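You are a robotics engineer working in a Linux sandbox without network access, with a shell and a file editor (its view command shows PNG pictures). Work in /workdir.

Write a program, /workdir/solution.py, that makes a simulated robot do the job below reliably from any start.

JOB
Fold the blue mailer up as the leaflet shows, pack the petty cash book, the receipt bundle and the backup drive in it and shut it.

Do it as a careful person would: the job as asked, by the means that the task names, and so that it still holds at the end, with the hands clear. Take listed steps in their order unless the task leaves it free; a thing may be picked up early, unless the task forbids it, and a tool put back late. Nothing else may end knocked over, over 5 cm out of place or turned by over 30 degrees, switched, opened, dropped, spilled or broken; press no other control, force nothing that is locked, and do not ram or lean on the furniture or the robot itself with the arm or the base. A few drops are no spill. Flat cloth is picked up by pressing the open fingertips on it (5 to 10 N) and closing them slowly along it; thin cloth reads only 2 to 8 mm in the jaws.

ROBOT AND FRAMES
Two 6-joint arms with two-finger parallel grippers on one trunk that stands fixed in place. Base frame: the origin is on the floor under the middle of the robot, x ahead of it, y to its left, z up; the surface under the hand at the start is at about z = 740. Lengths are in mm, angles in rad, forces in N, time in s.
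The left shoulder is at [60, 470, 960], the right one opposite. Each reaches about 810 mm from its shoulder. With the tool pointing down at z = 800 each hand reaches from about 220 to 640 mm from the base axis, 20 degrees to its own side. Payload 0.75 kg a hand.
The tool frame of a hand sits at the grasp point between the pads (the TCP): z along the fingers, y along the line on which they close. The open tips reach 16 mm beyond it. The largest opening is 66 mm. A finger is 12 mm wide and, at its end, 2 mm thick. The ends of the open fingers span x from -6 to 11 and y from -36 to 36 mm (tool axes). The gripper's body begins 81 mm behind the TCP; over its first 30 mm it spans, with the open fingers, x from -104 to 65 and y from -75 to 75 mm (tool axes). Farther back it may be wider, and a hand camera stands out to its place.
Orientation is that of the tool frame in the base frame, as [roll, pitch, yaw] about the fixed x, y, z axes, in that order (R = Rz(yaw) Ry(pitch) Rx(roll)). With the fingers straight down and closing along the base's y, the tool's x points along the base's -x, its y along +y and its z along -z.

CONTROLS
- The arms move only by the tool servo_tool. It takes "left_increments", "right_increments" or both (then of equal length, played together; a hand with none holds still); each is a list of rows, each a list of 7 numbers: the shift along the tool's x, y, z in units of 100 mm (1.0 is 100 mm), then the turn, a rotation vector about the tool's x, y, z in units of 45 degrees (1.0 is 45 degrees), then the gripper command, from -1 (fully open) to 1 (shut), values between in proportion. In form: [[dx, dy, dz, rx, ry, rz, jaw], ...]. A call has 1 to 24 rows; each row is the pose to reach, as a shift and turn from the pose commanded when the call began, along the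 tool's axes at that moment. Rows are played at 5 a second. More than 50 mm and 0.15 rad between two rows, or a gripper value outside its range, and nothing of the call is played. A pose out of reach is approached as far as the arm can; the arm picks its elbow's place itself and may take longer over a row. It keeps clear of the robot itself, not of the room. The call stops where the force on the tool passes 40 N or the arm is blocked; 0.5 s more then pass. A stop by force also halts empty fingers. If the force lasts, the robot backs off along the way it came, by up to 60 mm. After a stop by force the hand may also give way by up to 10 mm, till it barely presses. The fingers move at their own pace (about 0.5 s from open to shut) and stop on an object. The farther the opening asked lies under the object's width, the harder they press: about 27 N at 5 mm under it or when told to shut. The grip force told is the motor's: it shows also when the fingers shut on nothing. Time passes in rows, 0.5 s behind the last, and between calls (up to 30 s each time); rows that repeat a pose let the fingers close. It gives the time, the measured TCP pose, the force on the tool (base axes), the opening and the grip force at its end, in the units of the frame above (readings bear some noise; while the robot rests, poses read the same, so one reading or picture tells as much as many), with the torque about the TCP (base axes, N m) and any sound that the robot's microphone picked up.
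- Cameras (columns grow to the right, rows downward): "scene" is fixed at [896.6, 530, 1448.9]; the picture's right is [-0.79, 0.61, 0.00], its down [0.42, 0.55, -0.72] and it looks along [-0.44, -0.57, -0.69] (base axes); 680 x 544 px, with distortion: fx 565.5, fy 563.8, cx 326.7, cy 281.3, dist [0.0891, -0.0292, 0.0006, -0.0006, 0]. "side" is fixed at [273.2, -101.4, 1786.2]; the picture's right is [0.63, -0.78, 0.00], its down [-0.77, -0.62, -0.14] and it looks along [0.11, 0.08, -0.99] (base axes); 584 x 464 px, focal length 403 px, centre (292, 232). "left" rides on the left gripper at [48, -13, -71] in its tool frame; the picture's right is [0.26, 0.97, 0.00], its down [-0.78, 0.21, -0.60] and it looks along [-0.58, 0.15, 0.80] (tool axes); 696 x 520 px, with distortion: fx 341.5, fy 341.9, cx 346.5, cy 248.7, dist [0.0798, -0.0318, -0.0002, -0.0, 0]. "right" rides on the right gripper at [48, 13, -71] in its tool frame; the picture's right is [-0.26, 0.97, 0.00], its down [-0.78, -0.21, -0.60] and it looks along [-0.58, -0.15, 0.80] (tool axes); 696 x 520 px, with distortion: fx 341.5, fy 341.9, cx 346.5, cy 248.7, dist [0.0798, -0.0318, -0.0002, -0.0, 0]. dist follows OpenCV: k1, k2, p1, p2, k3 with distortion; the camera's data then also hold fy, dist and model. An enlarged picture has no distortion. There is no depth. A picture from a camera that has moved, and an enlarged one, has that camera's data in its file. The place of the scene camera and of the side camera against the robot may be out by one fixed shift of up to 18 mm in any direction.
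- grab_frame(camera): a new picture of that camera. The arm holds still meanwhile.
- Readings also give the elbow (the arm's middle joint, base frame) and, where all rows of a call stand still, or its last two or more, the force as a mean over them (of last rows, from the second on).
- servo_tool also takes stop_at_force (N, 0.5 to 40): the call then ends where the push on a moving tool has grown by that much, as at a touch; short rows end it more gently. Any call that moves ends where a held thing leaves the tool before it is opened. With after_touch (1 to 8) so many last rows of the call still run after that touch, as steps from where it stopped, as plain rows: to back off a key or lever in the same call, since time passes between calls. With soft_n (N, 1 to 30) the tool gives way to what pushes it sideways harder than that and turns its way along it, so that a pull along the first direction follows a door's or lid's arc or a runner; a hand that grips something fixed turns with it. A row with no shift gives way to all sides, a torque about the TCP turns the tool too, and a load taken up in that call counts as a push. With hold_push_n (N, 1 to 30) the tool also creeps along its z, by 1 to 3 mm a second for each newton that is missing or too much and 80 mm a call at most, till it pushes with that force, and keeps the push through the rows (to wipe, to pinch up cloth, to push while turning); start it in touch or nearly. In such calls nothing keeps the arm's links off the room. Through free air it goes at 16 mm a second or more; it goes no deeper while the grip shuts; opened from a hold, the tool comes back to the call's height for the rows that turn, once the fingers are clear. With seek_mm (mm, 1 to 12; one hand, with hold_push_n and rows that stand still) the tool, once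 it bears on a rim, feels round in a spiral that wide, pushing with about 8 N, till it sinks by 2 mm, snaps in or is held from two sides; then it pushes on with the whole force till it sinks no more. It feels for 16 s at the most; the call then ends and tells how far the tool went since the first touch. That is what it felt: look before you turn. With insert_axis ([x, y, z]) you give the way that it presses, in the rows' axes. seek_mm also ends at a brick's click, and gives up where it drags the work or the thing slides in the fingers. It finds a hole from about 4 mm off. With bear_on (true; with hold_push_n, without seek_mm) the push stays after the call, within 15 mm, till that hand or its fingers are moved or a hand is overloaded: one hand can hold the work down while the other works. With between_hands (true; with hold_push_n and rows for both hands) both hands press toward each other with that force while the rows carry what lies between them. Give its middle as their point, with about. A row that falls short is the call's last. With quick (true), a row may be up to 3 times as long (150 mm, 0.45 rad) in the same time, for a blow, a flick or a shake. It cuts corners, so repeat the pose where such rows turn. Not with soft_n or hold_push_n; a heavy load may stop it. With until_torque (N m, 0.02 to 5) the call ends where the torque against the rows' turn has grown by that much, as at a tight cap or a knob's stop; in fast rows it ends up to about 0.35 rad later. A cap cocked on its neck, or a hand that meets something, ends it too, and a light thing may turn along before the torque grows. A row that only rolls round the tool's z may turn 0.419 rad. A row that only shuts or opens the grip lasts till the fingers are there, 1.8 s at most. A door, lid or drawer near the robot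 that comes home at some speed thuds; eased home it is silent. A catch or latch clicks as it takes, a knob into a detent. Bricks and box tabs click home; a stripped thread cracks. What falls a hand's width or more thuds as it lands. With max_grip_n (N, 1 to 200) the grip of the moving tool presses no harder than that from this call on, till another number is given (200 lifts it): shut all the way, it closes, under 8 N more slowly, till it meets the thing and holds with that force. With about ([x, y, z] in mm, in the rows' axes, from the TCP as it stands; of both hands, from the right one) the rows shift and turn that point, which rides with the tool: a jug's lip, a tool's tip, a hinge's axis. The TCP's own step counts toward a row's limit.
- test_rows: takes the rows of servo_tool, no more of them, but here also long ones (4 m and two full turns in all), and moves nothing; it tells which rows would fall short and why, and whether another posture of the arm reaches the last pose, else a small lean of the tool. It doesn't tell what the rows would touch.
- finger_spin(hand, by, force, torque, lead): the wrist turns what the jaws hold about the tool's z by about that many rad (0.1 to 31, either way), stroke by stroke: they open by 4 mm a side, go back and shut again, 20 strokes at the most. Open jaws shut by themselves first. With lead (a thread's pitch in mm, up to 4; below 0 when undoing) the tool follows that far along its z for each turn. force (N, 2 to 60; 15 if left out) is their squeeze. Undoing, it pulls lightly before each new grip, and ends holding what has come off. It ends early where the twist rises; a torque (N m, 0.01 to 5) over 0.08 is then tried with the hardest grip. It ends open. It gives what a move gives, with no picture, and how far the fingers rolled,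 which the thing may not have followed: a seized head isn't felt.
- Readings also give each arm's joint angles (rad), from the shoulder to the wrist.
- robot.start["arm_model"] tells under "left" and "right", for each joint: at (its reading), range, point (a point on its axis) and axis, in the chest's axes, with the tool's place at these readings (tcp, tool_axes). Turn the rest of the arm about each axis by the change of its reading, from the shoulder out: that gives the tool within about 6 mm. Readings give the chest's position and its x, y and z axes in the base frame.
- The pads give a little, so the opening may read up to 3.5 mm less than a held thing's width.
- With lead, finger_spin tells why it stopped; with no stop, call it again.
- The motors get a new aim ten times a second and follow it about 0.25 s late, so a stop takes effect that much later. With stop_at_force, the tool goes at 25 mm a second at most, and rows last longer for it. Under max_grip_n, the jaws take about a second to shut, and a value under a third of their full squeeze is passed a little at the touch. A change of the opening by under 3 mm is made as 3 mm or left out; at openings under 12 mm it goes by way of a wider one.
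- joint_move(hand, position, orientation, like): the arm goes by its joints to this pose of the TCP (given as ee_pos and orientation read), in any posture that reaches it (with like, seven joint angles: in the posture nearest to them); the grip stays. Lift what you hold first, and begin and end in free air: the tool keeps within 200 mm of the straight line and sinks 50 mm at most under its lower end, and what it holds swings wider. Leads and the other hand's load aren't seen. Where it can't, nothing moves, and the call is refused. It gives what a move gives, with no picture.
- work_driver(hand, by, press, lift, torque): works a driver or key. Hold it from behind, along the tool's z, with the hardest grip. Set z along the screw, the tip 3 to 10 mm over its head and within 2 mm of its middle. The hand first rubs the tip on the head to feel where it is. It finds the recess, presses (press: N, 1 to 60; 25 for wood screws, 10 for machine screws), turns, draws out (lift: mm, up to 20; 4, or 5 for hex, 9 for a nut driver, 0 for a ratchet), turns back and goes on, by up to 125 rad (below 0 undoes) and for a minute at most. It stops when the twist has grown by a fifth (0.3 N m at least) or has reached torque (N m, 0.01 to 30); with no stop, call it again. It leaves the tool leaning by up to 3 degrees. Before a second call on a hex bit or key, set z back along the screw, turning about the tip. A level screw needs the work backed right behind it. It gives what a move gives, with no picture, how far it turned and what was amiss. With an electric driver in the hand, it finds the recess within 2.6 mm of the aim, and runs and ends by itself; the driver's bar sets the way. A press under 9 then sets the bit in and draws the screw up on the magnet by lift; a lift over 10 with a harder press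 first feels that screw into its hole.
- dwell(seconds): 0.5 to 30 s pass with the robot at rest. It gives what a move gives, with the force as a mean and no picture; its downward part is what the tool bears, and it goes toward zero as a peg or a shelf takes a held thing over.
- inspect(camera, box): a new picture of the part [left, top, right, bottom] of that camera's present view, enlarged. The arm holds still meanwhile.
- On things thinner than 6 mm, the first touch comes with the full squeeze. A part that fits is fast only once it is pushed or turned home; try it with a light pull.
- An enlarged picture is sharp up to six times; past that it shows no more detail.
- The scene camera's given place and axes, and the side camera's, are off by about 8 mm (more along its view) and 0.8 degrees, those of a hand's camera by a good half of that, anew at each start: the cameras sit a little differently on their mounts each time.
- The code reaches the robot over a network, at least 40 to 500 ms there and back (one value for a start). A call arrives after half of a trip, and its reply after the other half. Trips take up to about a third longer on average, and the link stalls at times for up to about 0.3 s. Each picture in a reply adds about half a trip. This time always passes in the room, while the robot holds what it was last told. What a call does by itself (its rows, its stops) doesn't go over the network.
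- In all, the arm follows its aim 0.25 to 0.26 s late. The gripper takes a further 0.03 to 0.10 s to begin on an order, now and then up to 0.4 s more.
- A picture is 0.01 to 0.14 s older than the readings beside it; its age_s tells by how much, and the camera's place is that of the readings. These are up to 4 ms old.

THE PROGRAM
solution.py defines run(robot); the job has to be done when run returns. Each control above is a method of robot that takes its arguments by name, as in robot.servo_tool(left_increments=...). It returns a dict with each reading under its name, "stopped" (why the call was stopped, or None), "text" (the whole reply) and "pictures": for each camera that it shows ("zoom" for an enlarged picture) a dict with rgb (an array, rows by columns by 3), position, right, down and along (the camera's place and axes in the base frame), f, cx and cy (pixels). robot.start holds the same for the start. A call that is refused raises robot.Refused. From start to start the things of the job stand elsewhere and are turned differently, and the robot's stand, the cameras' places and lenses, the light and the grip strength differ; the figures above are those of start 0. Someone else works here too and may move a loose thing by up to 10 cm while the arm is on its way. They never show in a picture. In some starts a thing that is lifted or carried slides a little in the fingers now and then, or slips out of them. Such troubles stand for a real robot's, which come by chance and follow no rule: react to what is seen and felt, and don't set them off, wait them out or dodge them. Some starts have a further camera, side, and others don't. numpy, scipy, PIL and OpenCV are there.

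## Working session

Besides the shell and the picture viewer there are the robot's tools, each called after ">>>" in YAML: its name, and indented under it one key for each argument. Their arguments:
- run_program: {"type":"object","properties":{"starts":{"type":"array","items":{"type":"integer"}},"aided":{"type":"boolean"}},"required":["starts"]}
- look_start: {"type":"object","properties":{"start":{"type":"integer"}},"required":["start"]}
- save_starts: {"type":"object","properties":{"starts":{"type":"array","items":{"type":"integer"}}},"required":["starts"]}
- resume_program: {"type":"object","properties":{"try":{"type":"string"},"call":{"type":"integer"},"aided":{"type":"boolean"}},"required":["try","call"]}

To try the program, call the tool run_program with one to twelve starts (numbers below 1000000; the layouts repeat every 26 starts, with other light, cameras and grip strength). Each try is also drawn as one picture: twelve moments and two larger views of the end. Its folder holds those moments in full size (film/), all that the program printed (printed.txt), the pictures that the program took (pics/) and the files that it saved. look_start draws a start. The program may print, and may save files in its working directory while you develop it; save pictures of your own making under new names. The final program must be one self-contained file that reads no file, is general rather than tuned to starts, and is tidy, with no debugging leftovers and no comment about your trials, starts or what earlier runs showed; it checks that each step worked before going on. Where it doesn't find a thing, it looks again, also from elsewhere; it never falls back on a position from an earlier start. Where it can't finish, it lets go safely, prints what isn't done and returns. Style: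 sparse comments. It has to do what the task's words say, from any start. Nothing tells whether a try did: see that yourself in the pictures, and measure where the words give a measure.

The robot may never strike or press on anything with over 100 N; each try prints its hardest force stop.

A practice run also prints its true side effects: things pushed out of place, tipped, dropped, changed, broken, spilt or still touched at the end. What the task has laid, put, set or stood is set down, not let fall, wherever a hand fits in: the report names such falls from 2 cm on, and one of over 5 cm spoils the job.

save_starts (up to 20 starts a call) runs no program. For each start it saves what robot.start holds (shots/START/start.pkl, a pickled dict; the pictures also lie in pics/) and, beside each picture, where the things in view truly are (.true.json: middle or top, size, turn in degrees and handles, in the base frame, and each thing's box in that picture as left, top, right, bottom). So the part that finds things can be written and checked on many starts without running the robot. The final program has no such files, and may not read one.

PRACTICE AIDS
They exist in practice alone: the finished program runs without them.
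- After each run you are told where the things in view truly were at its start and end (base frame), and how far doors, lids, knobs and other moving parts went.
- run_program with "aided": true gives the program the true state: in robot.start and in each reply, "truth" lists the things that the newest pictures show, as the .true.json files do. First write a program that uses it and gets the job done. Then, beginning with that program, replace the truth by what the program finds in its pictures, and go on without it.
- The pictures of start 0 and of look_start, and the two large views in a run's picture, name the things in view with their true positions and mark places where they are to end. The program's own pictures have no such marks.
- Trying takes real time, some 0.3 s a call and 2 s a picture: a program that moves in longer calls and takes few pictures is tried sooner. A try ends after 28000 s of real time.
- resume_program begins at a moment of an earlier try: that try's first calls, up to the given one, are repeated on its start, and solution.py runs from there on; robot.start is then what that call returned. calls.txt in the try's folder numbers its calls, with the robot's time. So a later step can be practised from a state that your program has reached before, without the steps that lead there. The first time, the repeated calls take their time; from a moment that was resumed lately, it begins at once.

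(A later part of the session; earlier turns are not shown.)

```bash
cd /workdir; cat src/h_job.py
```

```text
# ---------------------------------------------------------------- the job

FIRST_PLACE, WORK_PLACE = vec(330, 10, 3), vec(405, 0, 0)
LETTER = {1: 'L', -1: 'R'}
# fingertip place, heading, tilt, spin: for looking at the mailer (in its frame) and at the table (in the base frame)
VANTAGE = {'front': ((-47, 285, 190), -80, 25, -80), 'middle': ((50, 285, 190), -100, 25, -100),
           'back': ((133, 285, 190), -80, 25, -80), 'high': ((-86, 201, 287), -52, 37, -52)}
LOOKOUTS = [((255, 430, 990), 0, 0, 0), ((430, 300, 990), 0, 12, 0), ((330, 135, 1000), -90, 8, 0)]
# the leading fingertip's way round a side flap: v, z, tilt of the tool, gap of the jaws
ROLL = [(222, 37, 48, 0), (197, 63, 48, 0), (169, 86, 48, 0), (140, 100, 44, 20), (112, 103, 38, 52), (88, 99, 34, 64),
        (68, 86, 24, 64), (58, 68, 12, 64), (60, 52, 4, 62), (68, 36, 0, 55), (77, 22, -2, 47), (80, 7, -2, 44)]


def within_reach(s, point, spin=None):
    """A fingertip pose at a point of the base frame, leaning from the shoulder as far as the reach asks."""
    dx, dy = point[:2] - vec(60, 470 * s)
    heading = np.degrees(np.arctan2(dy, dx))
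    tilt = np.interp(np.hypot(dx, dy), [525, 620, 700, 750], [6, 23, 40, 55])
    R = attitude(heading, tilt, heading if spin is None else spin)
    return frame(R, point - R @ TIP)


def polar(r, angle, behind=0.0):
    """A point `r` along a panel that stands at `angle`, and `behind` its middle plane: (along the flat, off it)."""
    return vec(r * cosd(angle) + behind * sind(angle), r * sind(angle) - behind * cosd(angle))


def leaned(T, degrees):
    """The pose swung about the jaws' line at the fingertips, which draws the gripper's body back."""
    R = turn(Y, -degrees)
    return T @ frame(R, TIP - R @ TIP)


def leaning(du, dv):
    """Heading and tilt of fingers that go that far along u and v for each mm down."""
    return np.degrees([np.arctan2(dv, du), np.arctan(np.hypot(du, dv))])


def stages(a, b, step):
    return np.linspace(a, b, max(1, int(np.ceil(abs(b - a) / step))) + 1)


class Bench:
    """What is known of the mailer and the things, and the ways of looking, holding and backing off."""

    def __init__(self, robot):
        self.rig = Rig(robot)
        self.place = None
        self.angles = dict.fromkeys(CREASES, 0.0)
        self.doubts = {}
        self.locked = set()
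        self.items = {}
        self.holding = {}
        self.vantage = {}

    # ---- poses in the box's frame, given for the left hand and mirrored for the right

    def ground(self, place=None):
        x, y, yaw = self.place if place is None else place
        return frame(turn(Z, yaw), (x, y, TABLE))

    def at(self, s, point, heading, tilt, spin, finger=0.0):
        """Tool pose with `point` at the fingertips' middle, or `finger` mm from it along the jaws' line."""
        return self.ground() @ hand_pose(s, vec(*point), heading, tilt, spin) @ frame(None, (0, -s * finger, 0))

    def clamp(self, s, panel, angles, point, slant, flipped=False):
        """Tool pose with the jaws across a flap at a point of the flat blank; `slant` turns the fingers toward +u."""
        z, y = vec(sind(slant), -s * cosd(slant), 0), Z * s * (1 if flipped else -1)
        R = np.c_[np.cross(y, z), y, z]
        F = panel_frames(shift(self.ground(), Z * 2.1), {**self.angles, **angles})[panel]
        return F @ frame(R, vec(point[0], s * point[1], 0) - R @ TIP)

    def near(self, s, spin=-45):
        return self.at(s, (-50, 205, 140), -90, 15, spin)

    def stand_by(self, *sides, vantage='front'):
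        self.rig.swing({HAND[s]: [(self.at(s, *VANTAGE[vantage]), OPEN)] for s in sides})
        self.vantage.update(dict.fromkeys(sides, vantage))

    def look_out(self, hands, n=0):
        self.rig.swing({h: [(hand_pose(SIDE[h], *LOOKOUTS[n]), OPEN)] for h in hands})

    # ---- looking

    def expect(self, spread=15, **angles):
        self.angles.update(angles)
        self.doubts.update(dict.fromkeys(angles, spread))

    def views(self):
        frames = panel_frames(on_table(*self.place), self.angles)
        points = np.vstack([apply(frames[name], np.pad(p[3], ((0, 0), (0, 1)))) for name, p in PANELS.items()])
        points = np.vstack([points + d for d in block((-35, 35), (-35, 35), (0, 35))])
        return [self.rig.zoom(c, points) for c in self.rig.fixed] + [self.rig.look(h) for h in HANDS]

    def observe(self):
        """Finds the mailer's place and angles; where that is unclear, the free hands look from elsewhere too."""
        rig, views = self.rig, self.views()
        state = np.r_[self.place, [self.angles[name] for name in CREASES]]
        spreads = np.r_[3, 3, 1, [0.1 if name in self.locked else self.doubts.get(name, 2 + 2 * (abs(self.angles[name]) > 3))
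                                  for name in CREASES]]
        needed = np.r_[40, [4 * (name in self.doubts and name[:3] != 'top') for name in CREASES]]
        free = [s for s in (1, -1) if s not in self.holding]
        others = [v for v in ('high', 'middle', 'front') if v != self.vantage.get(free[0])]
        for vantage in (*others[:2], None):
            best, found, shown = track(views, state, spreads)
            if found[0] < 0.45 * shown[0]:
                views += [rig.look(c) for c in rig.fixed]
                best, found, shown = track(views, state, spreads, far=True)
                state[:3] = best[:3]
            self.place, clear = best[:3], found >= np.maximum(needed, 0.45 * shown * (needed > 0))
            if clear.all() or not vantage:
                break
            with suppress(Failed):
                self.stand_by(*free, vantage=vantage)
            views += [rig.look(HAND[s]) for s in free]
        if found[0] < 0.3 * shown[0]:
            raise Failed('the mailer was not seen clearly')
        self.angles.update(zip(CREASES, best[3:]))
        self.doubts = {}

    def locate(self, names):
        """Finds things on the table, from one lookout after the other; gives those that were not found."""
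        rig, views = self.rig, []
        for n in range(len(LOOKOUTS) + 1):
            views += [rig.look(c) for c in (*rig.fixed, *HANDS)]
            found = {name: find_item(name, views, (500, 0), (300, 620)) for name in names}
            self.items.update({name: place for name, (score, place) in found.items() if score > 0.47})
            names = [name for name in names if found[name][0] < (0.56 if n < len(LOOKOUTS) else 0.47)]
            if not names or n == len(LOOKOUTS):
                return names
            self.look_out(HANDS, n)

    def find(self, *names):
        missing = self.locate(names)
        if missing:
            raise Failed(f'the {missing[0]} was not found')

    # ---- trying and backing off

    def see_to(self, what, done, action, settings):
        """Acts with one setting after the other, until the pictures show that it has worked."""
        for setting in settings:
            if done():
                return
            try:
                action(setting)
            except Failed as trouble:
                print(f'Trouble with {what}: {trouble}')
                self.recover()
            self.observe()
        if not done():
            raise Failed(f'{what} did not succeed')

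    def recover(self):
        self.doubts = {name: 20 for name in CREASES if name not in self.locked and abs(self.angles[name]) > 3}
        for _ in range(3):
            self.back_off()
            with suppress(Failed):
                return self.stand_by(1, -1)

    def back_off(self):
        """Frees the card and draws the hands back the way that their fingers point."""
        rig = self.rig
        for s in sorted((1, -1), key=lambda s: s in self.holding):
            h = HAND[s]
            with suppress(Failed):
                rig.relax(h)
                gripping = rig.jaw[h] > jaw_for(30) and rig.width(h) > 0.8
                rig.grip(h, jaw_for(rig.width(h) + 30) if gripping else rig.jaw[h])
                if s in self.holding:
                    self.lift_off([h], 20)
            with suppress(Failed):
                rig.go(h, rig.pose(h) @ frame(None, -65 * Z), step=15)
            with suppress(Failed):
                rig.go(h, shift(rig.pose(h), Z * max(TABLE + 140 - rig.tip(h)[2], 10)), step=20)
        self.holding = {}

    # ---- pressing and dragging

    def press_on(self, poses, force):
        """Sets shut fingertips down from just above and bears on what lies under them."""
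        self.rig.move({h: [shift(T, Z * 13)] for h, T in poses.items()})
        self.rig.move({h: [T] for h, T in poses.items()}, step=3)
        self.rig.press({h: -force * Z for h in poses})

    def lift_off(self, hands, height):
        rig = self.rig
        rig.relax(*hands)
        rig.move({h: [shift(rig.goal[h], Z * z) for z in (4, 12, height)] for h in hands}, step=25)

    def drag(self, paths, force, step):
        self.rig.swing({h: [(shift(path[0], Z * 70), SHUT)] for h, path in paths.items()})
        self.press_on({h: path[0] for h, path in paths.items()}, force)
        self.rig.move({h: path[1:] for h, path in paths.items()}, step=step)
        self.lift_off(list(paths), 70)

    def hold(self, s, point, angles, force):
        """One fingertip holds the blank down while the other hand works."""
        if self.holding.get(s) != point:
            self.let_go()
            h, T = HAND[s], self.at(s, (*point, 1), *angles)
            self.rig.swing({h: [(self.near(s, np.clip(angles[2], -150, 60)), SHUT), shift(T, Z * 95)]})
            self.holding[s] = point
            self.press_on({h: T}, force)
            self.observe()

    def let_go(self, vantage='front'):
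        for s in list(self.holding):
            self.lift_off([HAND[s]], 110)
            self.stand_by(s, vantage=vantage)
            del self.holding[s]


class Job(Bench):

    def get_ready(self):
        self.place = calibrate(self.rig)
        self.clear_table()

    def clear_table(self):
        """Slides the three things aside, within easy reach and out of the blank's way."""
        self.find(*THINGS)
        spots = {}
        for s in (1, -1):
            names = sorted((n for n in THINGS if s * (self.items[n][1] - self.place[1]) > 0), key=lambda n: self.items[n][0])
            for name, x in zip(names, (285, 435, 560)[len(names) == 1:]):
                spots[name] = s, vec(x, np.clip(0.75 * self.place[1] + 470 * s, -480, 480))
        for _ in range(8):
            paths, names = {}, []
            for name, (s, spot) in spots.items():
                here = self.items[name][:2]
                if HAND[s] not in paths and np.linalg.norm(here - spot) > 35:
                    via = spot + (20, -120 * s) if here[0] > 480 and s * (spot[1] - here[1]) > 150 else (here + spot) / 2
                    points = np.vstack([np.linspace(here, via, 4), np.linspace(via, spot, 4)[1:]])
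                    paths[HAND[s]] = [within_reach(s, vec(*p, TABLE + THICK - 1)) for p in points]
                    names.append(name)
            if not paths:
                return
            try:
                self.drag(paths, 4, 12)
            except Failed as trouble:
                print(f'Trouble with sliding things aside: {trouble}')
                self.back_off()
            self.look_out(paths)
            self.find(*THINGS)
        raise Failed('the things could not be slid aside')

    def shift_blank(self, target, limits, point, spin):
        def slide(_):
            places = np.linspace(self.place, target + np.clip(target - self.place, (-3, -7, -3), (3, 7, 3)), 5)
            self.drag({HAND[s]: [within_reach(s, apply(self.ground(p), (point[0], s * point[1], 1)), p[2] + s * spin)
                                 for p in places] for s in (1, -1)}, 7, 7)
            self.place = target
            self.stand_by(1, -1)
        self.let_go()
        self.see_to('sliding the blank into place', lambda: np.all(np.abs(self.place - target) < limits), slide, range(5))

    # ---- getting a flap off the table

    def pry(self, s, u, root, length, end):
        """Lifts a flap by a light pressure on its edge, so that its crease keeps it off the table."""
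        def tip(r, z):
            return self.at(s, (u, root + r + 6, z), -90, 5, 0, 33)
        rig, h = self.rig, HAND[s]
        rig.swing({h: [(tip(length, 75), OPEN)]})
        rig.go(h, tip(length, 10))
        rig.settle(h, tries=2)
        rig.go(h, tip(length, -2), step=2)
        table = rig.pose(h)[2, 3] - tip(length, 0)[2, 3]
        rig.relax(h, lift=0.1)
        rig.grip(h, SHUT, 2)
        rig.go(h, tip(length, table - 2), step=2)
        rig.press({h: -6 * Z}, rows=1)
        rig.load[h] = np.zeros(3)
        rig.go(h, *[tip(*(polar(length, a) + (0, table))) for a in stages(0, end, 7)], step=3)
        self.note('pried', h)
        rig.wait(4)
        rig.grip(h, OPEN)
        rig.go(h, shift(rig.goal[h], Z * 30))

    def catch(self, h, T):
        """Slides the lower open finger under a raised flap and shuts the jaws on it."""
        rig = self.rig
        outside = shift(T, -45 * unit(T[:3, 2] * (1, 1, 0)))
        rig.swing({h: [(shift(outside, Z * 70), OPEN)]})
        rig.go(h, outside, step=20)
        rig.settle(h, tries=3)
        rig.go(h, T, step=6)
        rig.go(h, (T, jaw_for(16)))
        rig.grip(h, SHUT)
        self.note('caught', h)
        if rig.width(h) < 0.8:
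            raise Failed('the jaws missed the flap')

    def slip_off(self, *hands):
        rig = self.rig
        rig.move({h: [(rig.goal[h], jaw_for(34))] * 2 + [rig.goal[h] @ frame(None, -70 * Z)] for h in hands}, step=20)

    # ---- front and back walls

    def pry_wing(self, _):
        self.hold(-1, (185, 45), (-50, 22, -60), 14)
        self.pry(1, 208, 97, 60.5, 28 if self.angles['wingL'] < 6 else 42)
        self.expect(wingL=max(self.angles['wingL'], 6))
        self.stand_by(1, vantage='back')

    def start_back_wall(self, enough):
        def grip(wall, wing):
            return self.clamp(1, 'wingL', {'back': wall, 'lid': 0, 'wingL': wing}, (185, 135), -15, flipped=True)
        rig, begin = self.rig, self.angles['back'] * (self.angles['back'] > 8)
        self.see_to('lifting a wing', lambda: self.angles['wingL'] > enough or begin, self.pry_wing, range(7))
        self.hold(-1, (-28, 65), (-35, 13, -90), 20)
        rig.swing({'left': [self.at(1, (170, 210, 120), -100, 25, -100)]})
        self.catch('left', grip(begin, 44))
        rig.go('left', *[grip(a, 44 - 0.35 * a) for a in stages(begin, 112, 8)], step=10)
        rig.wait(5)
        self.note('top', 'left')
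        rig.go('left', *[grip(a, 5) for a in stages(112, 68, 8)], step=14)
        self.slip_off('left')
        self.expect(back=52, wingL=16)
        self.stand_by(1)
        self.let_go()

    def hold_middle(self):
        self.hold(-1, (24, 40), (-90, 22, 100), 24)

    def pry_ear(self, _):
        self.hold_middle()
        self.pry(1, -96, 105, 62.5, 45)
        self.expect(earFL=20)
        self.stand_by(1)
< truncated lines 334-427 >
...shes a front (k = -1) or back (k = 1) ear round into the box."""
        def tip(a):
            v, u = polar(52, a, 5)
            if k < 0:
                angles = np.interp(a, [35, 80], [-70, -88]), 47, -60
            else:
                angles = np.interp(a, [0, 55, 105, 143], [-110, -88, -88, -75]), 54, np.interp(a, [105, 143], [0, 10])
            return self.at(s, (k * (66.5 - u), 105 + v, 25), *angles)
        rig, h, name = self.rig, HAND[s], 'ear' + 'FB'[k > 0] + LETTER[s]
        self.hold_floor(-s)
        begin = min(self.angles[name], 70) - 20
        outside = tip(begin) @ frame(None, (-45 if k > 0 else -25) * Z)
        rig.swing({h: [(shift(outside, Z * 60), SHUT)]})
        rig.go(h, outside, tip(begin))
        rig.go(h, *[tip(a) for a in stages(begin, end, 15)[1:]], step=7)
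        rig.settle(h, tries=1)
        rig.wait(5)
        self.note(name + ' held', h)
        rig.go(h, *[tip(a) for a in stages(end, 70, 20)], tip(70) @ frame(None, -70 * Z), step=15)
        self.expect(**{name: 86})
        self.stand_by(s)

    def fold_ears(self, sides=(1, -1)):
        for s in sides:
            for k in (-1, 1):
                self.see_to('folding an ear', lambda: self.angles['ear' + 'FB'[k > 0] + LETTER[s]] > 78,
                            lambda end: self.crease_ear(s, k, end), (148, 155, 160))

    def square_walls(self, s):
        """Nudges both walls upright: where they lean out, the ears stand too high for the side wall to roll over."""
        def tip(u, z=58):
            return self.at(s, (u, 50, z), -90, 10, 0)
        rig, h = self.rig, HAND[s]
        self.hold_floor(-s)
        self.push_back_wall(s, 91, 0)
        rig.swing({h: [(tip(-102, 105), SHUT)]})
        rig.go(h, tip(-102))
        rig.go(h, tip(-88), tip(-73), step=5)
        self.note('front nudged', h)
        rig.go(h, tip(-98), tip(-98, 105), step=15)
        self.expect(6, front=88)
        self.stand_by(s)

    def side_angles(self, s):
        return [self.angles[name + LETTER[s]] for name in ('outer', 'top', 'inner')]

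    def pry_side(self, s):
        self.hold_floor(-s)
        self.pry(s, -12, 184.2, 67.3, 55)
        self.expect(20, **{'top' + LETTER[s]: 12, 'inner' + LETTER[s]: 12})
        self.stand_by(s)

    def roll_side(self, s):
        """The leading fingertip curls the side flap over the ears; the jaws then pinch it and rock it into its slots."""
        def jaws(*way):
            return [(leaned(self.at(s, (-22, v, z), -90, tilt, 0, -gap / 2), 16), jaw_for(gap)) for v, z, tilt, gap in way]
        rig, h, k = self.rig, HAND[s], LETTER[s]
        self.hold_floor(-s)
        flat = panel_frames(frame(None, Z * 2.1), self.angles)['inner' + k]
        v, z = max(apply(flat, [(0, s * 184.2, 0), (0, s * 251.5, 0)])[:, 1:] * (s, 1), key=lambda p: p[0])
        way = [p for p in ROLL if p[0] < v + 30]
        if v > 225:
            way = [(v + out, max(z - 18, 5), 48, 0) for out in (16, 0)] + way
        rig.swing({h: jaws((way[0][0] + 4, way[0][1] + 60, *way[0][2:]))})
        rig.go(h, *jaws(way[0]), step=15)
        rig.settle(h, tries=1)
        rig.go(h, *jaws(*way[1:]), step=6)
        self.note('roll', h)
        rig.go(h, *jaws((81, 9, -3, 36), (82, 12, -3, 31)), step=3)
        rig.go(h, *jaws((100, 12, -3, 0), (103, 13, 0, 0), (105, 15, 4, 0), (105, 15, 4, 0)), step=3)
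        self.note('pinched', h)
        rig.go(h, *jaws((105, 8, -5, 0), (105, 8, -5, 0)), step=3)
        self.note('rocked', h)
        rig.go(h, *jaws((94, 16, 0, 22), (88, 20, 0, 34), (88, 90, 0, 34)), step=15)
        rig.go(h, *jaws((103, 90, 0, 0)))
        self.press_on({h: leaned(self.at(s, (-5, 103, 73), -90, 0, 0), 25)}, 25)
        self.note('pressed', h)
        self.lift_off([h], 50)
        self.expect(50, **{name + k: 90 for name in ('outer', 'top', 'inner')})
        self.stand_by(s)

    def fold_side(self, s):
        def standing():
            outer, top, inner = self.side_angles(s)
            return outer > 80 and top + inner > 160

        def attempt(n):
            if not standing():
                self.rig.clicks = 0
                self.fold_ears([s])
                with suppress(Failed):
                    self.see_to('squaring the walls', lambda: min(self.angles['front'], self.angles['back']) > 87 or n,
                                self.square_walls, [s])
                self.see_to('flattening a wing', lambda: self.angles['wing' + k] < 7,
                            lambda end: self.turn_wings([s], end, -2), (-18, -24, -30))
                self.see_to('lifting a side flap', lambda: sum(self.side_angles(s)) > 15, lambda _: self.pry_side(s), range(6))
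                self.mark('pried' + k)
            self.roll_side(s)
        k = LETTER[s]
        self.see_to('rolling a side wall in', lambda: standing() and self.rig.clicks >= 2, attempt, range(4))
        self.locked |= {name + k for name in ('earF', 'earB', 'outer', 'top', 'inner')}
        self.angles.update(dict.fromkeys(self.locked, 90.0))

    # ---- packing

    def take(self, name, s):
        """Grips a thing across its width and lifts it a little; gives the pose in which it was gripped."""
        def grasp(z):
            x, y, yaw = self.items[name]
            return hand_pose(s, vec(x, s * y, TABLE + z), 0, 0, wrap(s * yaw + 45, 180) - 45)
        rig, h = self.rig, HAND[s]
        rig.swing({h: [(grasp(115) @ frame(None, 30 * X), OPEN)]})
        score, place = find_item(name, [rig.look(h)], self.items[name][:2], (30, 30))
        if score < 0.45:
            raise Failed(f'the {name} is not where it was')
        self.items[name] = place
        rig.swing({h: [grasp(60)]})
        rig.go(h, grasp(28))
        rig.settle(h)
        rig.go(h, grasp(4), step=6)
        rig.grip(h, SHUT, 20)
        self.note('gripped', h)
        if not self.carries(h):
            rig.grip(h, OPEN)
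            raise Failed(f'the jaws missed the {name}')
        rig.go(h, grasp(30), step=10)
        return grasp(4)

    def carries(self, h):
        return 45 < self.rig.width(h) < 61

    def put_in(self, name, again):
        """Lays a thing on those in the box; tells whether it is in there."""
        def over(z, v=12):
            return self.at(s, (np.interp(z, [40, 62], [-9, -22]), v, z), 0, 0, -90)
        if again and self.in_box(name):
            return True
        s = 1 if self.items[name][1] > self.place[1] else -1
        rig, h, floor = self.rig, HAND[s], CARD + THINGS.index(name) * THICK + 4
        origin = self.take(name, s)
        try:
            rig.swing({h: [over(30, 260), over(100, 200)]})
            if not self.carries(h):
                raise Failed(f'the {name} slipped')
            rig.go(h, over(100), over(62), over(floor + 14), step=22)
            rig.settle(h, within=2, tries=1)
            rig.go(h, over(floor - 2), step=4)
        except Failed:
            if self.carries(h):
                rig.go(h, shift(rig.pose(h), Z * (TABLE + 110 - rig.tip(h)[2])))
                rig.swing({h: [over(110, 260), shift(origin, Z * 30)]})
                rig.go(h, origin, step=6)
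            rig.grip(h, OPEN)
            raise
        self.note('set', h)
        set_down = self.carries(h)
        rig.grip(h, jaw_for(64))
        rig.go(h, over(max(floor + 14, 40)), over(62), over(100), over(115, 150), step=22)
        self.stand_by(s)
        return set_down

    def in_box(self, name):
        """Looks for a thing that has moved or slipped: on the table, and then among those in the box."""
        if not self.locate([name]):
            return np.all(np.abs(apply(inv(self.ground()), (*self.items[name][:2], TABLE))[:2]) < (HALF_U, HALF_V))
        top = TABLE + CARD + THICK * (THINGS.index(name) + 1)
        if find_item(name, [self.rig.look(c) for c in (*self.rig.fixed, *HANDS)], self.place[:2], (45, 75), top)[0] < 0.33:
            raise Failed(f'the {name} was not found')
        return True

    def pack(self, name):
        results = [False]
        self.let_go()
        self.see_to(f'packing the {name}', lambda: results[-1], lambda n: results.append(self.put_in(name, n)), range(5))

    # ---- the lid

    def turn_wings(self, sides, end, rest):
        """Clamps lid wings, holds them at `end` until the creases have set, and lets go at `rest`."""
        def grip(s, a):
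            return self.clamp(s, 'wing' + LETTER[s], {'wing' + LETTER[s]: a}, (220, 137), -53)
        rig, hands = self.rig, [HAND[s] for s in sides]
        begin = {s: self.angles['wing' + LETTER[s]] for s in sides}
        rig.swing({HAND[s]: [(shift(self.near(s), Z * 60), jaw_for(50)), grip(s, begin[s]) @ frame(None, -70 * Z)] for s in sides})
        rig.move({HAND[s]: [grip(s, begin[s]), (grip(s, begin[s]), SHUT), grip(s, begin[s])] for s in sides}, step=15)
        self.note('wings', *hands)
        count = len(stages(begin[sides[0]], end, 9))
        rig.move({HAND[s]: [grip(s, a) for a in np.linspace(begin[s], end, count)] for s in sides}, step=12)
        rig.wait(4)
        self.note('wings held', *hands)
        rig.move({HAND[s]: [grip(s, a) for a in stages(end, rest, 12)] for s in sides}, step=15)
        self.slip_off(*hands)
        self.expect(**{'wing' + LETTER[s]: rest for s in sides})
        self.stand_by(*sides)

    def crease_wings(self, end):
        """Pinches each wing against the lid."""
        def jaws(s, a, out=0):
            v, u = polar(45, a, 2)
            gap = (u + 2) / 0.95 + np.interp(a, [50, 90, 110], [16, 4, 0]) if a > 50 else 54
            lean = (lid[0] - 66.5) * 1.0
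            return self.at(s, (66.5 + lean - u, 97 + v + out, lid[2]), -108, 65, -108, -gap / 2), jaw_for(gap)
        rig, sides = self.rig, (1, -1)
        lid = apply(panel_frames(frame(None, Z * 2.1), self.angles)['lid'], (214, 0, 0))
        begin = min(self.angles['wingL'], self.angles['wingR'], 85) - 12
        rig.swing({HAND[s]: [jaws(s, begin, 70)] for s in sides})
        rig.move({HAND[s]: [jaws(s, begin, 10)] for s in sides})
        rig.move({HAND[s]: [jaws(s, a) for a in stages(begin, end, 12)] for s in sides}, step=5)
        rig.wait(6)
        self.note('wings pinched', *HANDS)
        rig.move({HAND[s]: [jaws(s, a) for a in stages(end, 80, 20)] + [jaws(s, 80, 100)] for s in sides}, step=12)
        self.expect(wingL=93, wingR=93)
        self.stand_by(1, -1, vantage='high')

    def fold_wings(self):
        def short(enough):
            return [s for s in (1, -1) if self.angles['wing' + LETTER[s]] < enough]
        self.see_to('turning the wings', lambda: not short(38), lambda _: self.turn_wings(short(38), 92, 54), range(3))
        self.mark('wings0')
        self.see_to('folding the wings', lambda: not short(86), self.crease_wings, (157, 162, 166))

    def hold_wall(self):
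        """The right hand lays both open fingertips on its side wall, clear of the lid."""
        if not self.holding:
            T = self.at(-1, (0, 104, 76), -90, 70, -90)
            self.rig.swing({'right': [(shift(T, self.ground()[:3, :3] @ vec(0, -25, 50)), OPEN)]})
            self.rig.go('right', shift(T, Z * 13))
            self.rig.settle('right', tries=3)
            self.holding[-1] = (0, 104)
            self.press_on({'right': T}, 13)
            self.observe()

    def fold_tuck(self, end):
        def grip(a):
            return self.clamp(1, 'tuck', {'tuck': a}, (310, 25), -60)
        self.hold_wall()
        rig, begin = self.rig, self.angles['tuck']
        rig.swing({'left': [(shift(self.near(1), Z * 170), jaw_for(50)), grip(begin) @ frame(None, -60 * Z)]})
        rig.go('left', grip(begin), (grip(begin), SHUT), grip(begin), step=15)
        self.note('tuck gripped', 'left')
        rig.go('left', *[grip(a) for a in stages(begin, end, 9)], step=12)
        rig.wait(4)
        self.note('tuck held', *HANDS)
        rig.go('left', *[grip(a) for a in stages(end, 0.58 * end, 12)], step=15)
        self.slip_off('left')
        self.expect(tuck=0.58 * end)
        self.stand_by(1, vantage='high')

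    def lid_angle(self):
        return self.angles['back'] + self.angles['lid'] - 90

    def shut_lid(self, force):
        """One finger steers the tuck flap in behind the front wall while the other presses the lid down."""
        def astride(lid, tuck, above=0):
            z, u = polar(LID, lid) + polar(40, lid + tuck, 1.4)
            lean = np.interp(lid, [30, 65], [0, 22])
            gap = np.clip((40 * sind(tuck) + 1.4) / cosd(lid - lean), np.interp(lid, [20, 45], [64, 44]), 64)
            angles = leaning(np.tan(np.radians(lean)), np.interp(lid, [0, 45], [-0.8, -0.1]))
            return self.at(1, (66.5 - u, 5, 70.2 + z + above), *angles, -90, -gap / 2), jaw_for(gap)

        def on_lid(lid, r=100, lean=0, above=0):
            z, u = polar(r, lid, 1.4)
            return self.at(1, (66.5 - u, 5, 70.2 + z + above), *leaning(np.tan(np.radians(lean)), -0.1), -90, 33), OPEN
        rig = self.rig
        self.hold_wall()
        lid, tuck = self.lid_angle(), self.angles['tuck']
        if lid < 66:
            over, jaw = astride(lid, tuck, 45)
            rig.swing({'left': [(shift(over, Y * 130), jaw), over]})
            rig.go('left', astride(lid, tuck, 12))
            way = [(lid + t * (55 - lid), np.interp(t, [0, 0.55, 0.82, 1], [tuck + 4, max(tuck + 4, 76), 92, 112]))
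                   for t in np.linspace(0, 1, 12)]
            rig.go('left', *[astride(*p) for p in way], step=6)
            rig.settle('left', tries=1)
            self.note('tuck over', *HANDS)
            rig.go('left', astride(60, 113), astride(65, 113), astride(70, 110), step=3)
            self.note('tuck in', *HANDS)
            rig.go('left', on_lid(70, 86, 14), step=4)
            lid = 71
        else:
            rig.swing({'left': [on_lid(lid, above=60)]})
            rig.go('left', on_lid(lid, above=12))
        rig.go('left', *[on_lid(a) for a in stages(lid, 91, 5)], step=4)
        self.note('down', *HANDS)
        rig.press({'left': -force * Z})
        rig.wait(5)
        self.note('pressed', 'left')
        self.lift_off(['left'], 80)
        self.expect(30, lid=90)
        self.angles['tuck'] = 90
        self.stand_by(1, vantage='high')

    def close(self):
        self.see_to('folding the tuck flap', lambda: self.angles['tuck'] > 45, self.fold_tuck, (100, 108, 115))
        self.mark('tuck')
        self.see_to('shutting the lid', lambda: self.lid_angle() > 86, self.shut_lid, (12, 16, 20, 20))
        self.let_go('high')

    def steps(self):
        return [('making room', self.get_ready), ('raising the front and back walls', self.raise_walls),
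                ('folding the ears in', self.fold_ears), ('rolling the right side in', lambda: self.fold_side(-1)),
                ('rolling the left side in', lambda: self.fold_side(1)),
                *[(f'packing the {name}', lambda name=name: self.pack(name)) for name in THINGS],
                ('folding the wings', self.fold_wings), ('shutting the lid', self.close)]
```

```bash
cd /workdir; sed -n 330,430p src/h_job.py; cat src/z_run.py; cat devjob.py; cat dry.py
```

```text
        self.hold_middle()
        self.pry(1, -96, 105, 62.5, 45)
        self.expect(earFL=20)
        self.stand_by(1)

    def start_front_wall(self, enough):
        def grip(wall, ear):
            return self.clamp(1, 'earFL', {'front': wall, 'earFL': ear}, (-103, 143), 15)
        begin = self.angles['front'] * (self.angles['front'] > 8)
        self.see_to('lifting an ear', lambda: self.angles['earFL'] > enough or begin, self.pry_ear, range(6))
        self.hold_middle()
        self.catch('left', grip(begin, 44))
        self.rig.go('left', *[grip(a, 44 + 0.18 * a) for a in stages(begin, 64, 8)], step=10)
        self.rig.wait(4)
        self.note('top', 'left')
        self.rig.go('left', grip(52, 48), grip(42, 42), step=14)
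        self.slip_off('left')
        self.expect(front=35, earFL=32)
        self.stand_by(1)

    def flatten_ear(self, end):
        def tip(a, above=3):
            F = panel_frames(frame(None, Z * 2.1), {**self.angles, 'earFL': a})['earFL']
            return self.at(1, apply(F, (-104, 153, above)), -90, 12, -20)
        rig = self.rig
        self.hold_middle()
        rig.swing({'left': [(shift(tip(40), Z * 70), SHUT)]})
        rig.go('left', tip(self.angles['earFL'], 14), tip(end), step=8)
        rig.wait(4)
        self.note('flat', 'left')
        rig.go('left', shift(tip(10), Z * 70), step=20)
        self.expect(earFL=8, front=self.angles['front'] - 7)
        self.stand_by(1)

    def crease_front_wall(self, end):
        def tip(a):
            lean, below = np.interp(a, [14, 45, 100, 150], [6, 12, 5, 0]), np.interp(a, [14, 60], [14, 11])
            r, z = polar(68.7, a, 1.4) - (below * np.tan(np.radians(lean + 4)) + np.interp(a, [25, 60], [4, 0]), below)
            if a > 70:
                r, z = polar(57, a, 2)
            return self.at(1, (-66.5 - r, 38, z + 2), *leaning(*np.tan(np.radians([lean, -15]))), 90, 33)
        rig = self.rig
        self.hold_middle()
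        begin = min(self.angles['front'], 75)
        outside = shift(tip(begin), -11 * self.ground()[:3, 0])
        rig.swing({'left': [(self.near(1, 30), OPEN), shift(outside, Z * 60)]})
        rig.go('left', outside, step=15)
        rig.go('left', *[tip(a) for a in stages(begin, end, 14)], step=7)
        rig.settle('left', tries=1)
        rig.wait(5)
        self.note('front held', 'left')
        rig.go('left', *[tip(a) for a in stages(end, 76, 20)], shift(tip(76), Z * 60), step=15)
        self.expect(front=88, earFL=-22, earFR=-22)
        rig.swing({'left': [self.near(1)]})
        self.stand_by(1, vantage='middle')

    def push_back_wall(self, s, end, seconds):
        def rod(a, v=84):
            u, z = polar(76, a, 6)
            return self.at(s, (66.5 + u, v, z + 2), -100, 65, -100)
        rig, h, begin = self.rig, HAND[s], min(self.angles['back'], 80) - 8
        rig.swing({h: [(self.at(s, (20, 250, 140), -100, 40, -100), SHUT), shift(rod(begin, 220), Z * 50)]})
        rig.go(h, rod(begin, 190), rod(begin, 120))
        rig.go(h, rod(begin), *[rod(a) for a in stages(begin, end, 11)[1:]], step=7)
        if seconds:
            rig.settle(h, tries=2)
            rig.wait(seconds)
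        self.note('back held', h)
        rig.go(h, *[rod(a) for a in stages(end, 74, 15)], rod(74, 215), step=15)
        self.expect(back=88)
        self.stand_by(s)

    def crease_back_wall(self, end):
        self.hold(-1, (-20, 160), (-90, 40, -120), 20)
        self.push_back_wall(1, end, 5)
        self.expect(earBL=-15, earBR=-15, wingL=18)

    def raise_walls(self):
        angles = self.angles
        self.observe()
        self.shift_blank(FIRST_PLACE, (15, 15, 7), (100, 135), -15)
        self.see_to('lifting the back wall', lambda: angles['back'] > 38, self.start_back_wall, (7.5, 13, 13))
        self.shift_blank(WORK_PLACE, (9, 12, 4), (-10, 140), -75)
        self.mark('pose2')
        self.see_to('lifting the front wall', lambda: angles['front'] > 22, self.start_front_wall, (12, 20, 20))
        self.see_to('flattening an ear', lambda: angles['earFL'] < 16, self.flatten_ear, (-12, -16, -20))
        self.mark('frontstart')
        self.see_to('folding the front wall', lambda: angles['front'] > 84, self.crease_front_wall, (155, 160, 165))
        self.mark('front')
        self.see_to('folding the back wall', lambda: angles['back'] > 85, self.crease_back_wall, (168, 172, 175))

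    # ---- ears and side walls

    def hold_floor(self, s):
        self.hold(s, (-12, 55), (-90, 10, -180), 20)

    def crease_ear(self, s, k, end):
        """Pushes a front (k = -1) or back (k = 1) ear round into the box."""
        def tip(a):
            v, u = polar(52, a, 5)
            if k < 0:


def run(robot):
    job = Job(robot)
    steps = job.steps()
    for n, (_, step) in enumerate(steps):
        try:
            step()
        except Failed as trouble:
            job.back_off()
            print(f'Stopped: {trouble}. Not done: ' + ', '.join(what for what, _ in steps[n:]) + '.')
            return
    print('The mailer is folded, packed and shut.')


import json, traceback, time
LOCALS=json.load(open('/workdir/locals.json'))
class DevJob(Job):
    gauge=np.zeros(3); helped=0; heard=0
    def fresh(s,since):
        return {k:t for k,t in s.rig.robot.truth.items() if t['n']>=since}
    def true_state(s,since):
        spy=s.rig.robot; tr=s.fresh(since); ang=dict(s.angles); ang.update({spy.NAMES[k]:t['now'] for k,t in tr.items() if 'now' in t})
        if 'blue mailer' not in spy.truth: return s.place,ang,[]
        b=spy.truth['blue mailer']; p0=vec(*b['centre'][:2],wrap(b['yaw']+90)); A,B=[np.zeros(2)],[p0[:2]]
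        F=panel_frames(np.eye(4),ang)
        for k,t in tr.items():
            if k in spy.NAMES and PANELS[spy.NAMES[k]][0]=='floor': A.append(apply(F[spy.NAMES[k]],(*LOCALS[k+':pivot'],0))[:2]); B.append(t['pivot'][:2])
            elif k in spy.NAMES and abs(ang[spy.NAMES[k]])<3 and abs(ang[PANELS[spy.NAMES[k]][0]])<3 and k[-4:] in('wall',' top'): A.append(apply(F[spy.NAMES[k]],(*LOCALS[k+':centre'],0))[:2]); B.append(t['centre'][:2])
        A,B=np.array(A),np.array(B,float)
        x=least_squares(lambda x:np.r_[(A@turn(Z,x[2])[:2,:2].T+x[:2]-B).ravel(),x[2]-p0[2]],p0).x
        return x,ang,[spy.NAMES[k] for k in tr if k in spy.NAMES]
    def say(s,tag,place,ang,hands=(),known=(),extra=''):
        rig=s.rig; spy=rig.robot; b=spy.truth.get('blue mailer',{})
        o=f"{rig.now['time']:.0f} {tag} [{place[0]:.0f} {place[1]:.0f} {place[2]:.1f}]"+(f" TILT{b['tilt']}" if b.get('tilt') else '')+' '
        last=s.__dict__.setdefault('said',dict.fromkeys(CREASES,0)); new={k:v for k,v in ang.items() if abs(v-last[k])>2.5 and k in known}
        o+=' '.join(f'{k}={v:.0f}' for k,v in new.items()); last.update(new)
        for h in hands: o+=f" |{h[0]} p{apply(inv(s.ground()),rig.tip(h)).round().astype(int)} m{rig.miss(h).round().astype(int)} F{rig.force(h).round().astype(int)} w{rig.width(h):.0f}"
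        for l in spy.log[min(s.heard,len(spy.log)):]:
            for t in re.findall('heard:.*',l[2]['text']): o+=' ~'+t[:60]
            if l[2].get('stopped'): o+=' ^'+l[2]['stopped'][11:70]
        s.heard=len(spy.log); s.log(o+extra)
    def log(s,o):
        with open('trace.txt','a') as f: print(o,file=f)
    def snap(s,tag,kind,act):
        rig=s.rig; spy=rig.robot; n=len(spy.log); before=(s.place.copy(),dict(s.angles)); doubts=dict(s.doubts); out=err=None
        try: out=act()
        except Failed as e: err=e
        place,ang,known=s.true_state(n+spy.base)
        spy.obs.append(dict(kind=kind,tag=tag,calls=(n,len(spy.log)),place=place,angles=dict(ang),known=known,gauge=s.gauge,believed=before,doubts=doubts,locked=set(s.locked),
            found=(s.place.copy(),dict(s.angles)),error=dict(rig.error),fixed={c:v.pose for c,v in rig.fixed.items()},goal=dict(rig.goal),truth=s.fresh(n+spy.base),items=dict(s.items)))
        return place,ang,known,out,err,sum(l[0] in('grab_frame','inspect') for l in spy.log[n:])
    def observe(s):
        place,ang,known,_,err,pics=s.snap('obs','observe',lambda:Job.observe(s)); x=f' #{len(s.rig.robot.obs)-1}'+(f' pics{pics}' if pics>4 else '')
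        if known:
            e={k:s.angles[k]-ang[k] for k in known if k not in s.locked}
            for k in 'LR':
                if 'inner'+k in e and 'top'+k in e: e['inner'+k]+=e['top'+k]
                else: e.pop('inner'+k,0)
                e.pop('top'+k,0)
            d=s.place-place-s.gauge
            x+=''.join(f' e.{k}{v:+.0f}' for k,v in e.items() if abs(v)>(2.4 if k in('front','back','lid') else 4))
            if np.any(np.abs(d)>(2.5,2.5,0.8)): x+=f' e.place{d.round(1)}'
            gross=[k for k,v in e.items() if abs(v)>12 and not(k[:4]in('wing','tuck') and ang['lid']>60)]
            if err or gross or np.any(np.abs(d)>(8,8,3)):
                x+=f' VISERR {err or ""}'; s.helped+=1; s.place=place+s.gauge; s.angles.update({k:ang[k] for k in known if k not in s.locked}); s.doubts={}; err=None
        else: place,ang,known=s.place,s.angles,CREASES
        s.say('obs',place,ang,(),known,x)
        if err: raise err
    def note(s,tag,*hands):
        place,ang,known,*_=s.snap(tag,'note',s.views); s.say('  '+tag,place,ang,hands,known,f' #{len(s.rig.robot.obs)-1}')
    def item_errors(s,names):
        tr=s.rig.robot.truth
        return ' '.join(f"{k[0]}{np.round(s.items[k]).astype(int) if k in s.items else None}"+(f"e{np.round([*(s.items[k][:2]-s.gauge[:2]-tr[k]['centre'][:2]),wrap(s.items[k][2]-tr[k]['yaw']-90,180)]).astype(int)} z{tr[k]['centre'][2]:.0f} t{tr[k]['tilt']}" if k in s.items and k in tr else '') for k in names)
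    def locate(s,names):
        *_,missing,err,pics=s.snap('items','items',lambda:Job.locate(s,names))
        s.log(f"{s.rig.now['time']:.0f} items #{len(s.rig.robot.obs)-1} pics{pics} {s.item_errors(names)} {missing or ''}")
        if err: raise err
        tr=s.rig.robot.truth
        for k in names:
            if k in tr and (k in missing or np.abs(s.items[k][:2]-tr[k]['centre'][:2]).max()>25) and tr[k]['centre'][2]<750:
                s.log('VISERR '+k); s.helped+=1; s.items[k]=vec(*tr[k]['centre'][:2],tr[k]['yaw']+90)+s.gauge; missing=[m for m in missing if m!=k]
        return missing
    def take(s,name,side):
        try: return Job.take(s,name,side)
        finally: s.log('    took '+s.item_errors([name]))
    def clear_table(s):
        rig=s.rig
        if s.noside: rig.fixed.pop('side',None)
        place,*_=s.snap('cal','note',s.views); s.gauge=s.place-place; s.log(f"{rig.now['time']:.0f} cal {s.place} gauge {s.gauge} cams {list(rig.fixed)} of {list(rig.robot.start['pictures'])}"); s.mark('cal')
        Job.clear_table(s)
    def see_to(s,what,done,action,settings):
        def act(x):
            s.log(f'> {what} {x}')
            try: action(x)
            except Failed as e:
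                s.log(f"TROUBLE {what} {str(e)[:150]} {' '.join(f'{f.name}:{f.lineno}' for f in traceback.extract_tb(e.__traceback__)[1:4])}"); s.note('trouble',*HANDS); s.troubles=getattr(s,'troubles',0)+1
                if s.troubles>6: raise TimeoutError('too many troubles')
                raise
            if s.rig.now['time']>s.limit: raise TimeoutError('too long')
        Job.see_to(s,what,done,act,settings)
    def mark(s,name):
        spy=s.rig.robot; n=len(spy.log)-1+spy.base
        d={k:v for k,v in s.rig.__dict__.items() if k not in('robot','now','fixed')}
        fx={c:{k:(a if k not in('rgb','blue','hidden','signs') else None) for k,a in v.__dict__.items()} for c,v in s.rig.fixed.items()}
        pickle.dump((n,d,fx,{k:v for k,v in s.__dict__.items() if k!='rig'},spy.truth),open(f'ck_{name}.pkl','wb')); s.log(f'MARK {name} call {n}')
    @classmethod
    def resume(cls,spy,path):
        n,d,fx,j,tr=pickle.load(open('/workdir/runs/'+path,'rb')); spy.base=n; spy.truth={**tr,**spy.truth}
        rig=Rig.__new__(Rig); rig.__dict__.update(d); rig.robot=spy; rig.now=spy.start if 'left_ee_pos' in spy.start else spy.dwell(seconds=0.5); rig.fixed={}
        for c,v in fx.items(): rig.fixed[c]=View.__new__(View); rig.fixed[c].__dict__.update(v)
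        job=cls.__new__(cls); job.__dict__.update(j); job.heard=0; job.rig=rig; return job
    limit=1400; noside=False
    def play(s,first=0,last=9):
        for i,(name,step) in list(enumerate(s.steps()))[first:last+1]:
            s.log(f'== {i} {name}')
            try: step()
            except Exception as e:
                tb=[f'{f.name}:{f.lineno}' for f in traceback.extract_tb(e.__traceback__)][1:]
                o=f"FAIL {name} t={s.rig.now['time']:.0f} {type(e).__name__} {str(e)[:200]} {' '.join(tb[-5:])}"; s.log(o); print(o)
                s.note('failed',*HANDS); s.back_off(); return
            s.mark(str(i))
        o=f"DONE t={s.rig.now['time']:.0f} helped {s.helped}"; s.log(o); print(o)
import os; os.environ['OPENBLAS_NUM_THREADS']='1'
from dev import *
from scipy.spatial import ConvexHull
import inspect as insp
NAMES=['fA','fB','rail','d405','bridge','cam','neck','upper','fore','fore2','wrist']
def plate2(o):
    g=np.stack(np.meshgrid(np.arange(o[:,0].min(),o[:,0].max(),12),np.arange(o[:,1].min(),o[:,1].max(),12)),-1).reshape(-1,2)
    g=g[inside(o,g)]; return np.vstack([np.c_[g,np.zeros(len(g))],rim_samples(o,5)[0]])
PL2={n:plate2(p[3]) for n,p in PANELS.items()}
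EQ=lambda H: np.unique(ConvexHull(H).equations.round(5),axis=0)
def dense(H): return np.linspace(H[:,None],H[None],5).reshape(-1,3)
def gap(A,B):
    if np.linalg.norm(A.mean(0)-B.mean(0))>260: return 99
    f=lambda A,B:(dense(B)@(e:=EQ(A))[:,:3].T+e[:,3]).max(1).min()
    return min(f(A,B),f(B,A))
class Fake:
    def __init__(s):
        s.cmd={h:rest_pose(SIDE[h]) for h in HANDS}; s.w={h:66. for h in HANDS}; s.t=0; s.n=0; s.job=None; s.q={h:solve_arm(SIDE[h],s.cmd[h]) for h in HANDS}
        s.start={**s.reply(),'pictures':{}}; s.on=True
    def reply(s):
        r={'stopped':None,'text':'','time':s.t}
        for h in HANDS:
            T=s.cmd[h]; r.update({h+'_ee_pos':T[:3,3],h+'_orientation':Rotation.from_matrix(T[:3,:3]).as_euler('xyz'),h+'_joint angles':np.insert(s.q[h]*joint_signs(SIDE[h]),2,0),h+'_force':[0,0,0],h+'_gripper_width':max(s.w[h],1.8)})
        return r
    def dwell(s,seconds): s.t+=seconds+0.6; s.n+=1; return s.reply()
    def joint_move(s,hand,position,orientation,like):
        s.cmd[hand]=frame(Rotation.from_euler('xyz',orientation).as_matrix(),position); s.q[hand]=solve_arm(SIDE[hand],s.cmd[hand]); s.t+=2.5; return s.reply()
    def servo_tool(s,**k):
        T0=dict(s.cmd); hs=[h for h in HANDS if h+'_increments' in k]; n=len(k[hs[0]+'_increments']); s.t+=0.75+0.2*n; s.n+=1; worst={}
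        def rec(key,d,lim):
            if d<lim: worst[key]=min(worst.get(key,99),round(d))
        j=s.job
        if s.on and j.place is not None:
            F=panel_frames(on_table(*j.place),j.angles); P=[(m,apply(F[m],PL2[m])) for m in PANELS]; allP=np.vstack([p for m,p in P]); lab=sum([[m]*len(p) for m,p in P],[])
        for i in range(n):
            for h in hs:
                r=np.array(k[h+'_increments'][i]); s.cmd[h]=T0[h]@frame(rot(r[3:6]*np.pi/4),r[:3]*100); s.w[h]=33*(1-r[6]); s.q[h]=solve_arm(SIDE[h],s.cmd[h],s.q[h])
            if not s.on or (n-1-i)%2: continue
            HH={h:arm_hulls(SIDE[h],s.q[h],s.w[h]) for h in HANDS}
            for h in hs:
                q=s.q[h]; m=np.degrees(np.minimum(q-Q_LOW,Q_HIGH-q)); rec(f'{h[0]}.j{m.argmin()}',m.min(),9); rec(h[0]+'.sing',np.degrees(q[4]),14)
                for nm,H in zip(NAMES,HH[h]):
                    if nm=='upper': continue
                    lo=H[H[:,2]<885]
                    if len(lo): rec(f'{h[0]}.{nm}-BEAM',lo[:,0].min()-195,3)
                    if nm not in('fA','fB'): rec(f'{h[0]}.{nm}-TABLE',H[:,2].min()-TABLE,14)
                    if j.place is not None and nm!='fore':
                        e=EQ(H); d=(allP@e[:,:3].T+e[:,3]).max(1); a=d.argmin()
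                        if nm in('fA','fB'):
                            if 'swing' in [f.function for f in insp.stack(0)[:6]]: rec(f'{h[0]}.f-{lab[a]}',d[a]-1.4,8)
                        else: rec(f'{h[0]}.{nm}-{lab[a]}',d[a]-1.4,8)
            if np.linalg.norm(s.cmd['left'][:3,3]-s.cmd['right'][:3,3])<330:
                for na,A in zip(NAMES,HH['left']):
                    for nb,B in zip(NAMES,HH['right']):
                        if 'upper' not in(na,nb): rec(f'HH {na}-{nb}',gap(A,B),18)
        if worst:
            st=[f'{f.function}:{f.lineno}' for f in insp.stack(0) if f.filename.endswith(('h_job.py','g_cal.py'))]
            print(f'{s.t:.0f}',' '.join(st[:2]),' '.join(f'{k}={v}' for k,v in worst.items()))
        return s.reply()
import builtins
import dev
dev.slack=lambda s,q:(np.zeros(6),np.zeros(6))
dev.STIFFNESS=STIFFNESS*1e6
class Dry(Job):
    force=None
    def observe(s):
        for k in s.doubts:
            if k=='wingL' and s.angles[k]==6: s.angles[k]=11
            if k=='outerL' or k=='outerR': s.rig.clicks=2
            if k[:4]=='earB' and s.angles[k]>80: s.angles['back']=80
        s.doubts={}
        if s.force: s.stand_by(*[k for k in (1,-1) if k not in s.holding],vantage=s.force)
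    def drag(s,paths,force,step):
        loc=insp.stack(0)[1].frame.f_locals; Job.drag(s,paths,force,step)
        for n in loc.get('names',[]): s.items[n]=vec(*loc['spots'][n][1],s.items[n][2])
    def locate(s,names):
        for n in range(3): s.look_out(HANDS,n)
        return []
    def carries(s,h): return True
    def note(s,*a): pass
    def mark(s,*a): pass
Fake.Refused=ZeroDivisionError
if __name__=='__main__':
    n=int(sys.argv[1]); o={}
    for f in glob.glob(f'shots/{n}/pics/*.true.json'):
        for t in json.load(open(f))['things']: o[t['name']]=t
    f=Fake(); j=f.job=Dry(f); b=o['blue mailer']; j.place=vec(*b['centre'][:2],b['yaw']+90)
    j.items={k:vec(*o[k]['centre'][:2],o[k]['yaw']+90) for k in THINGS}
    dev.calibrate=lambda rig:j.place; dev.find_item=lambda name,*a:(1,j.items[name]); j.rig.look=lambda c:None
    want=[int(a) for a in sys.argv[2].split(',')] if len(sys.argv)>2 else range(10); force=sys.argv[3] if len(sys.argv)>3 else None
    for i,(name,step) in enumerate(j.steps()):
        f.on=i in want
        if f.on: print('==',i,name,round(f.t),f.n)
        if i==1: j.observe=lambda:(Dry.observe(j),setattr(j,'force',force))
        step()
        if i==max(want): break
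    print('time',f.t,f.n)
```

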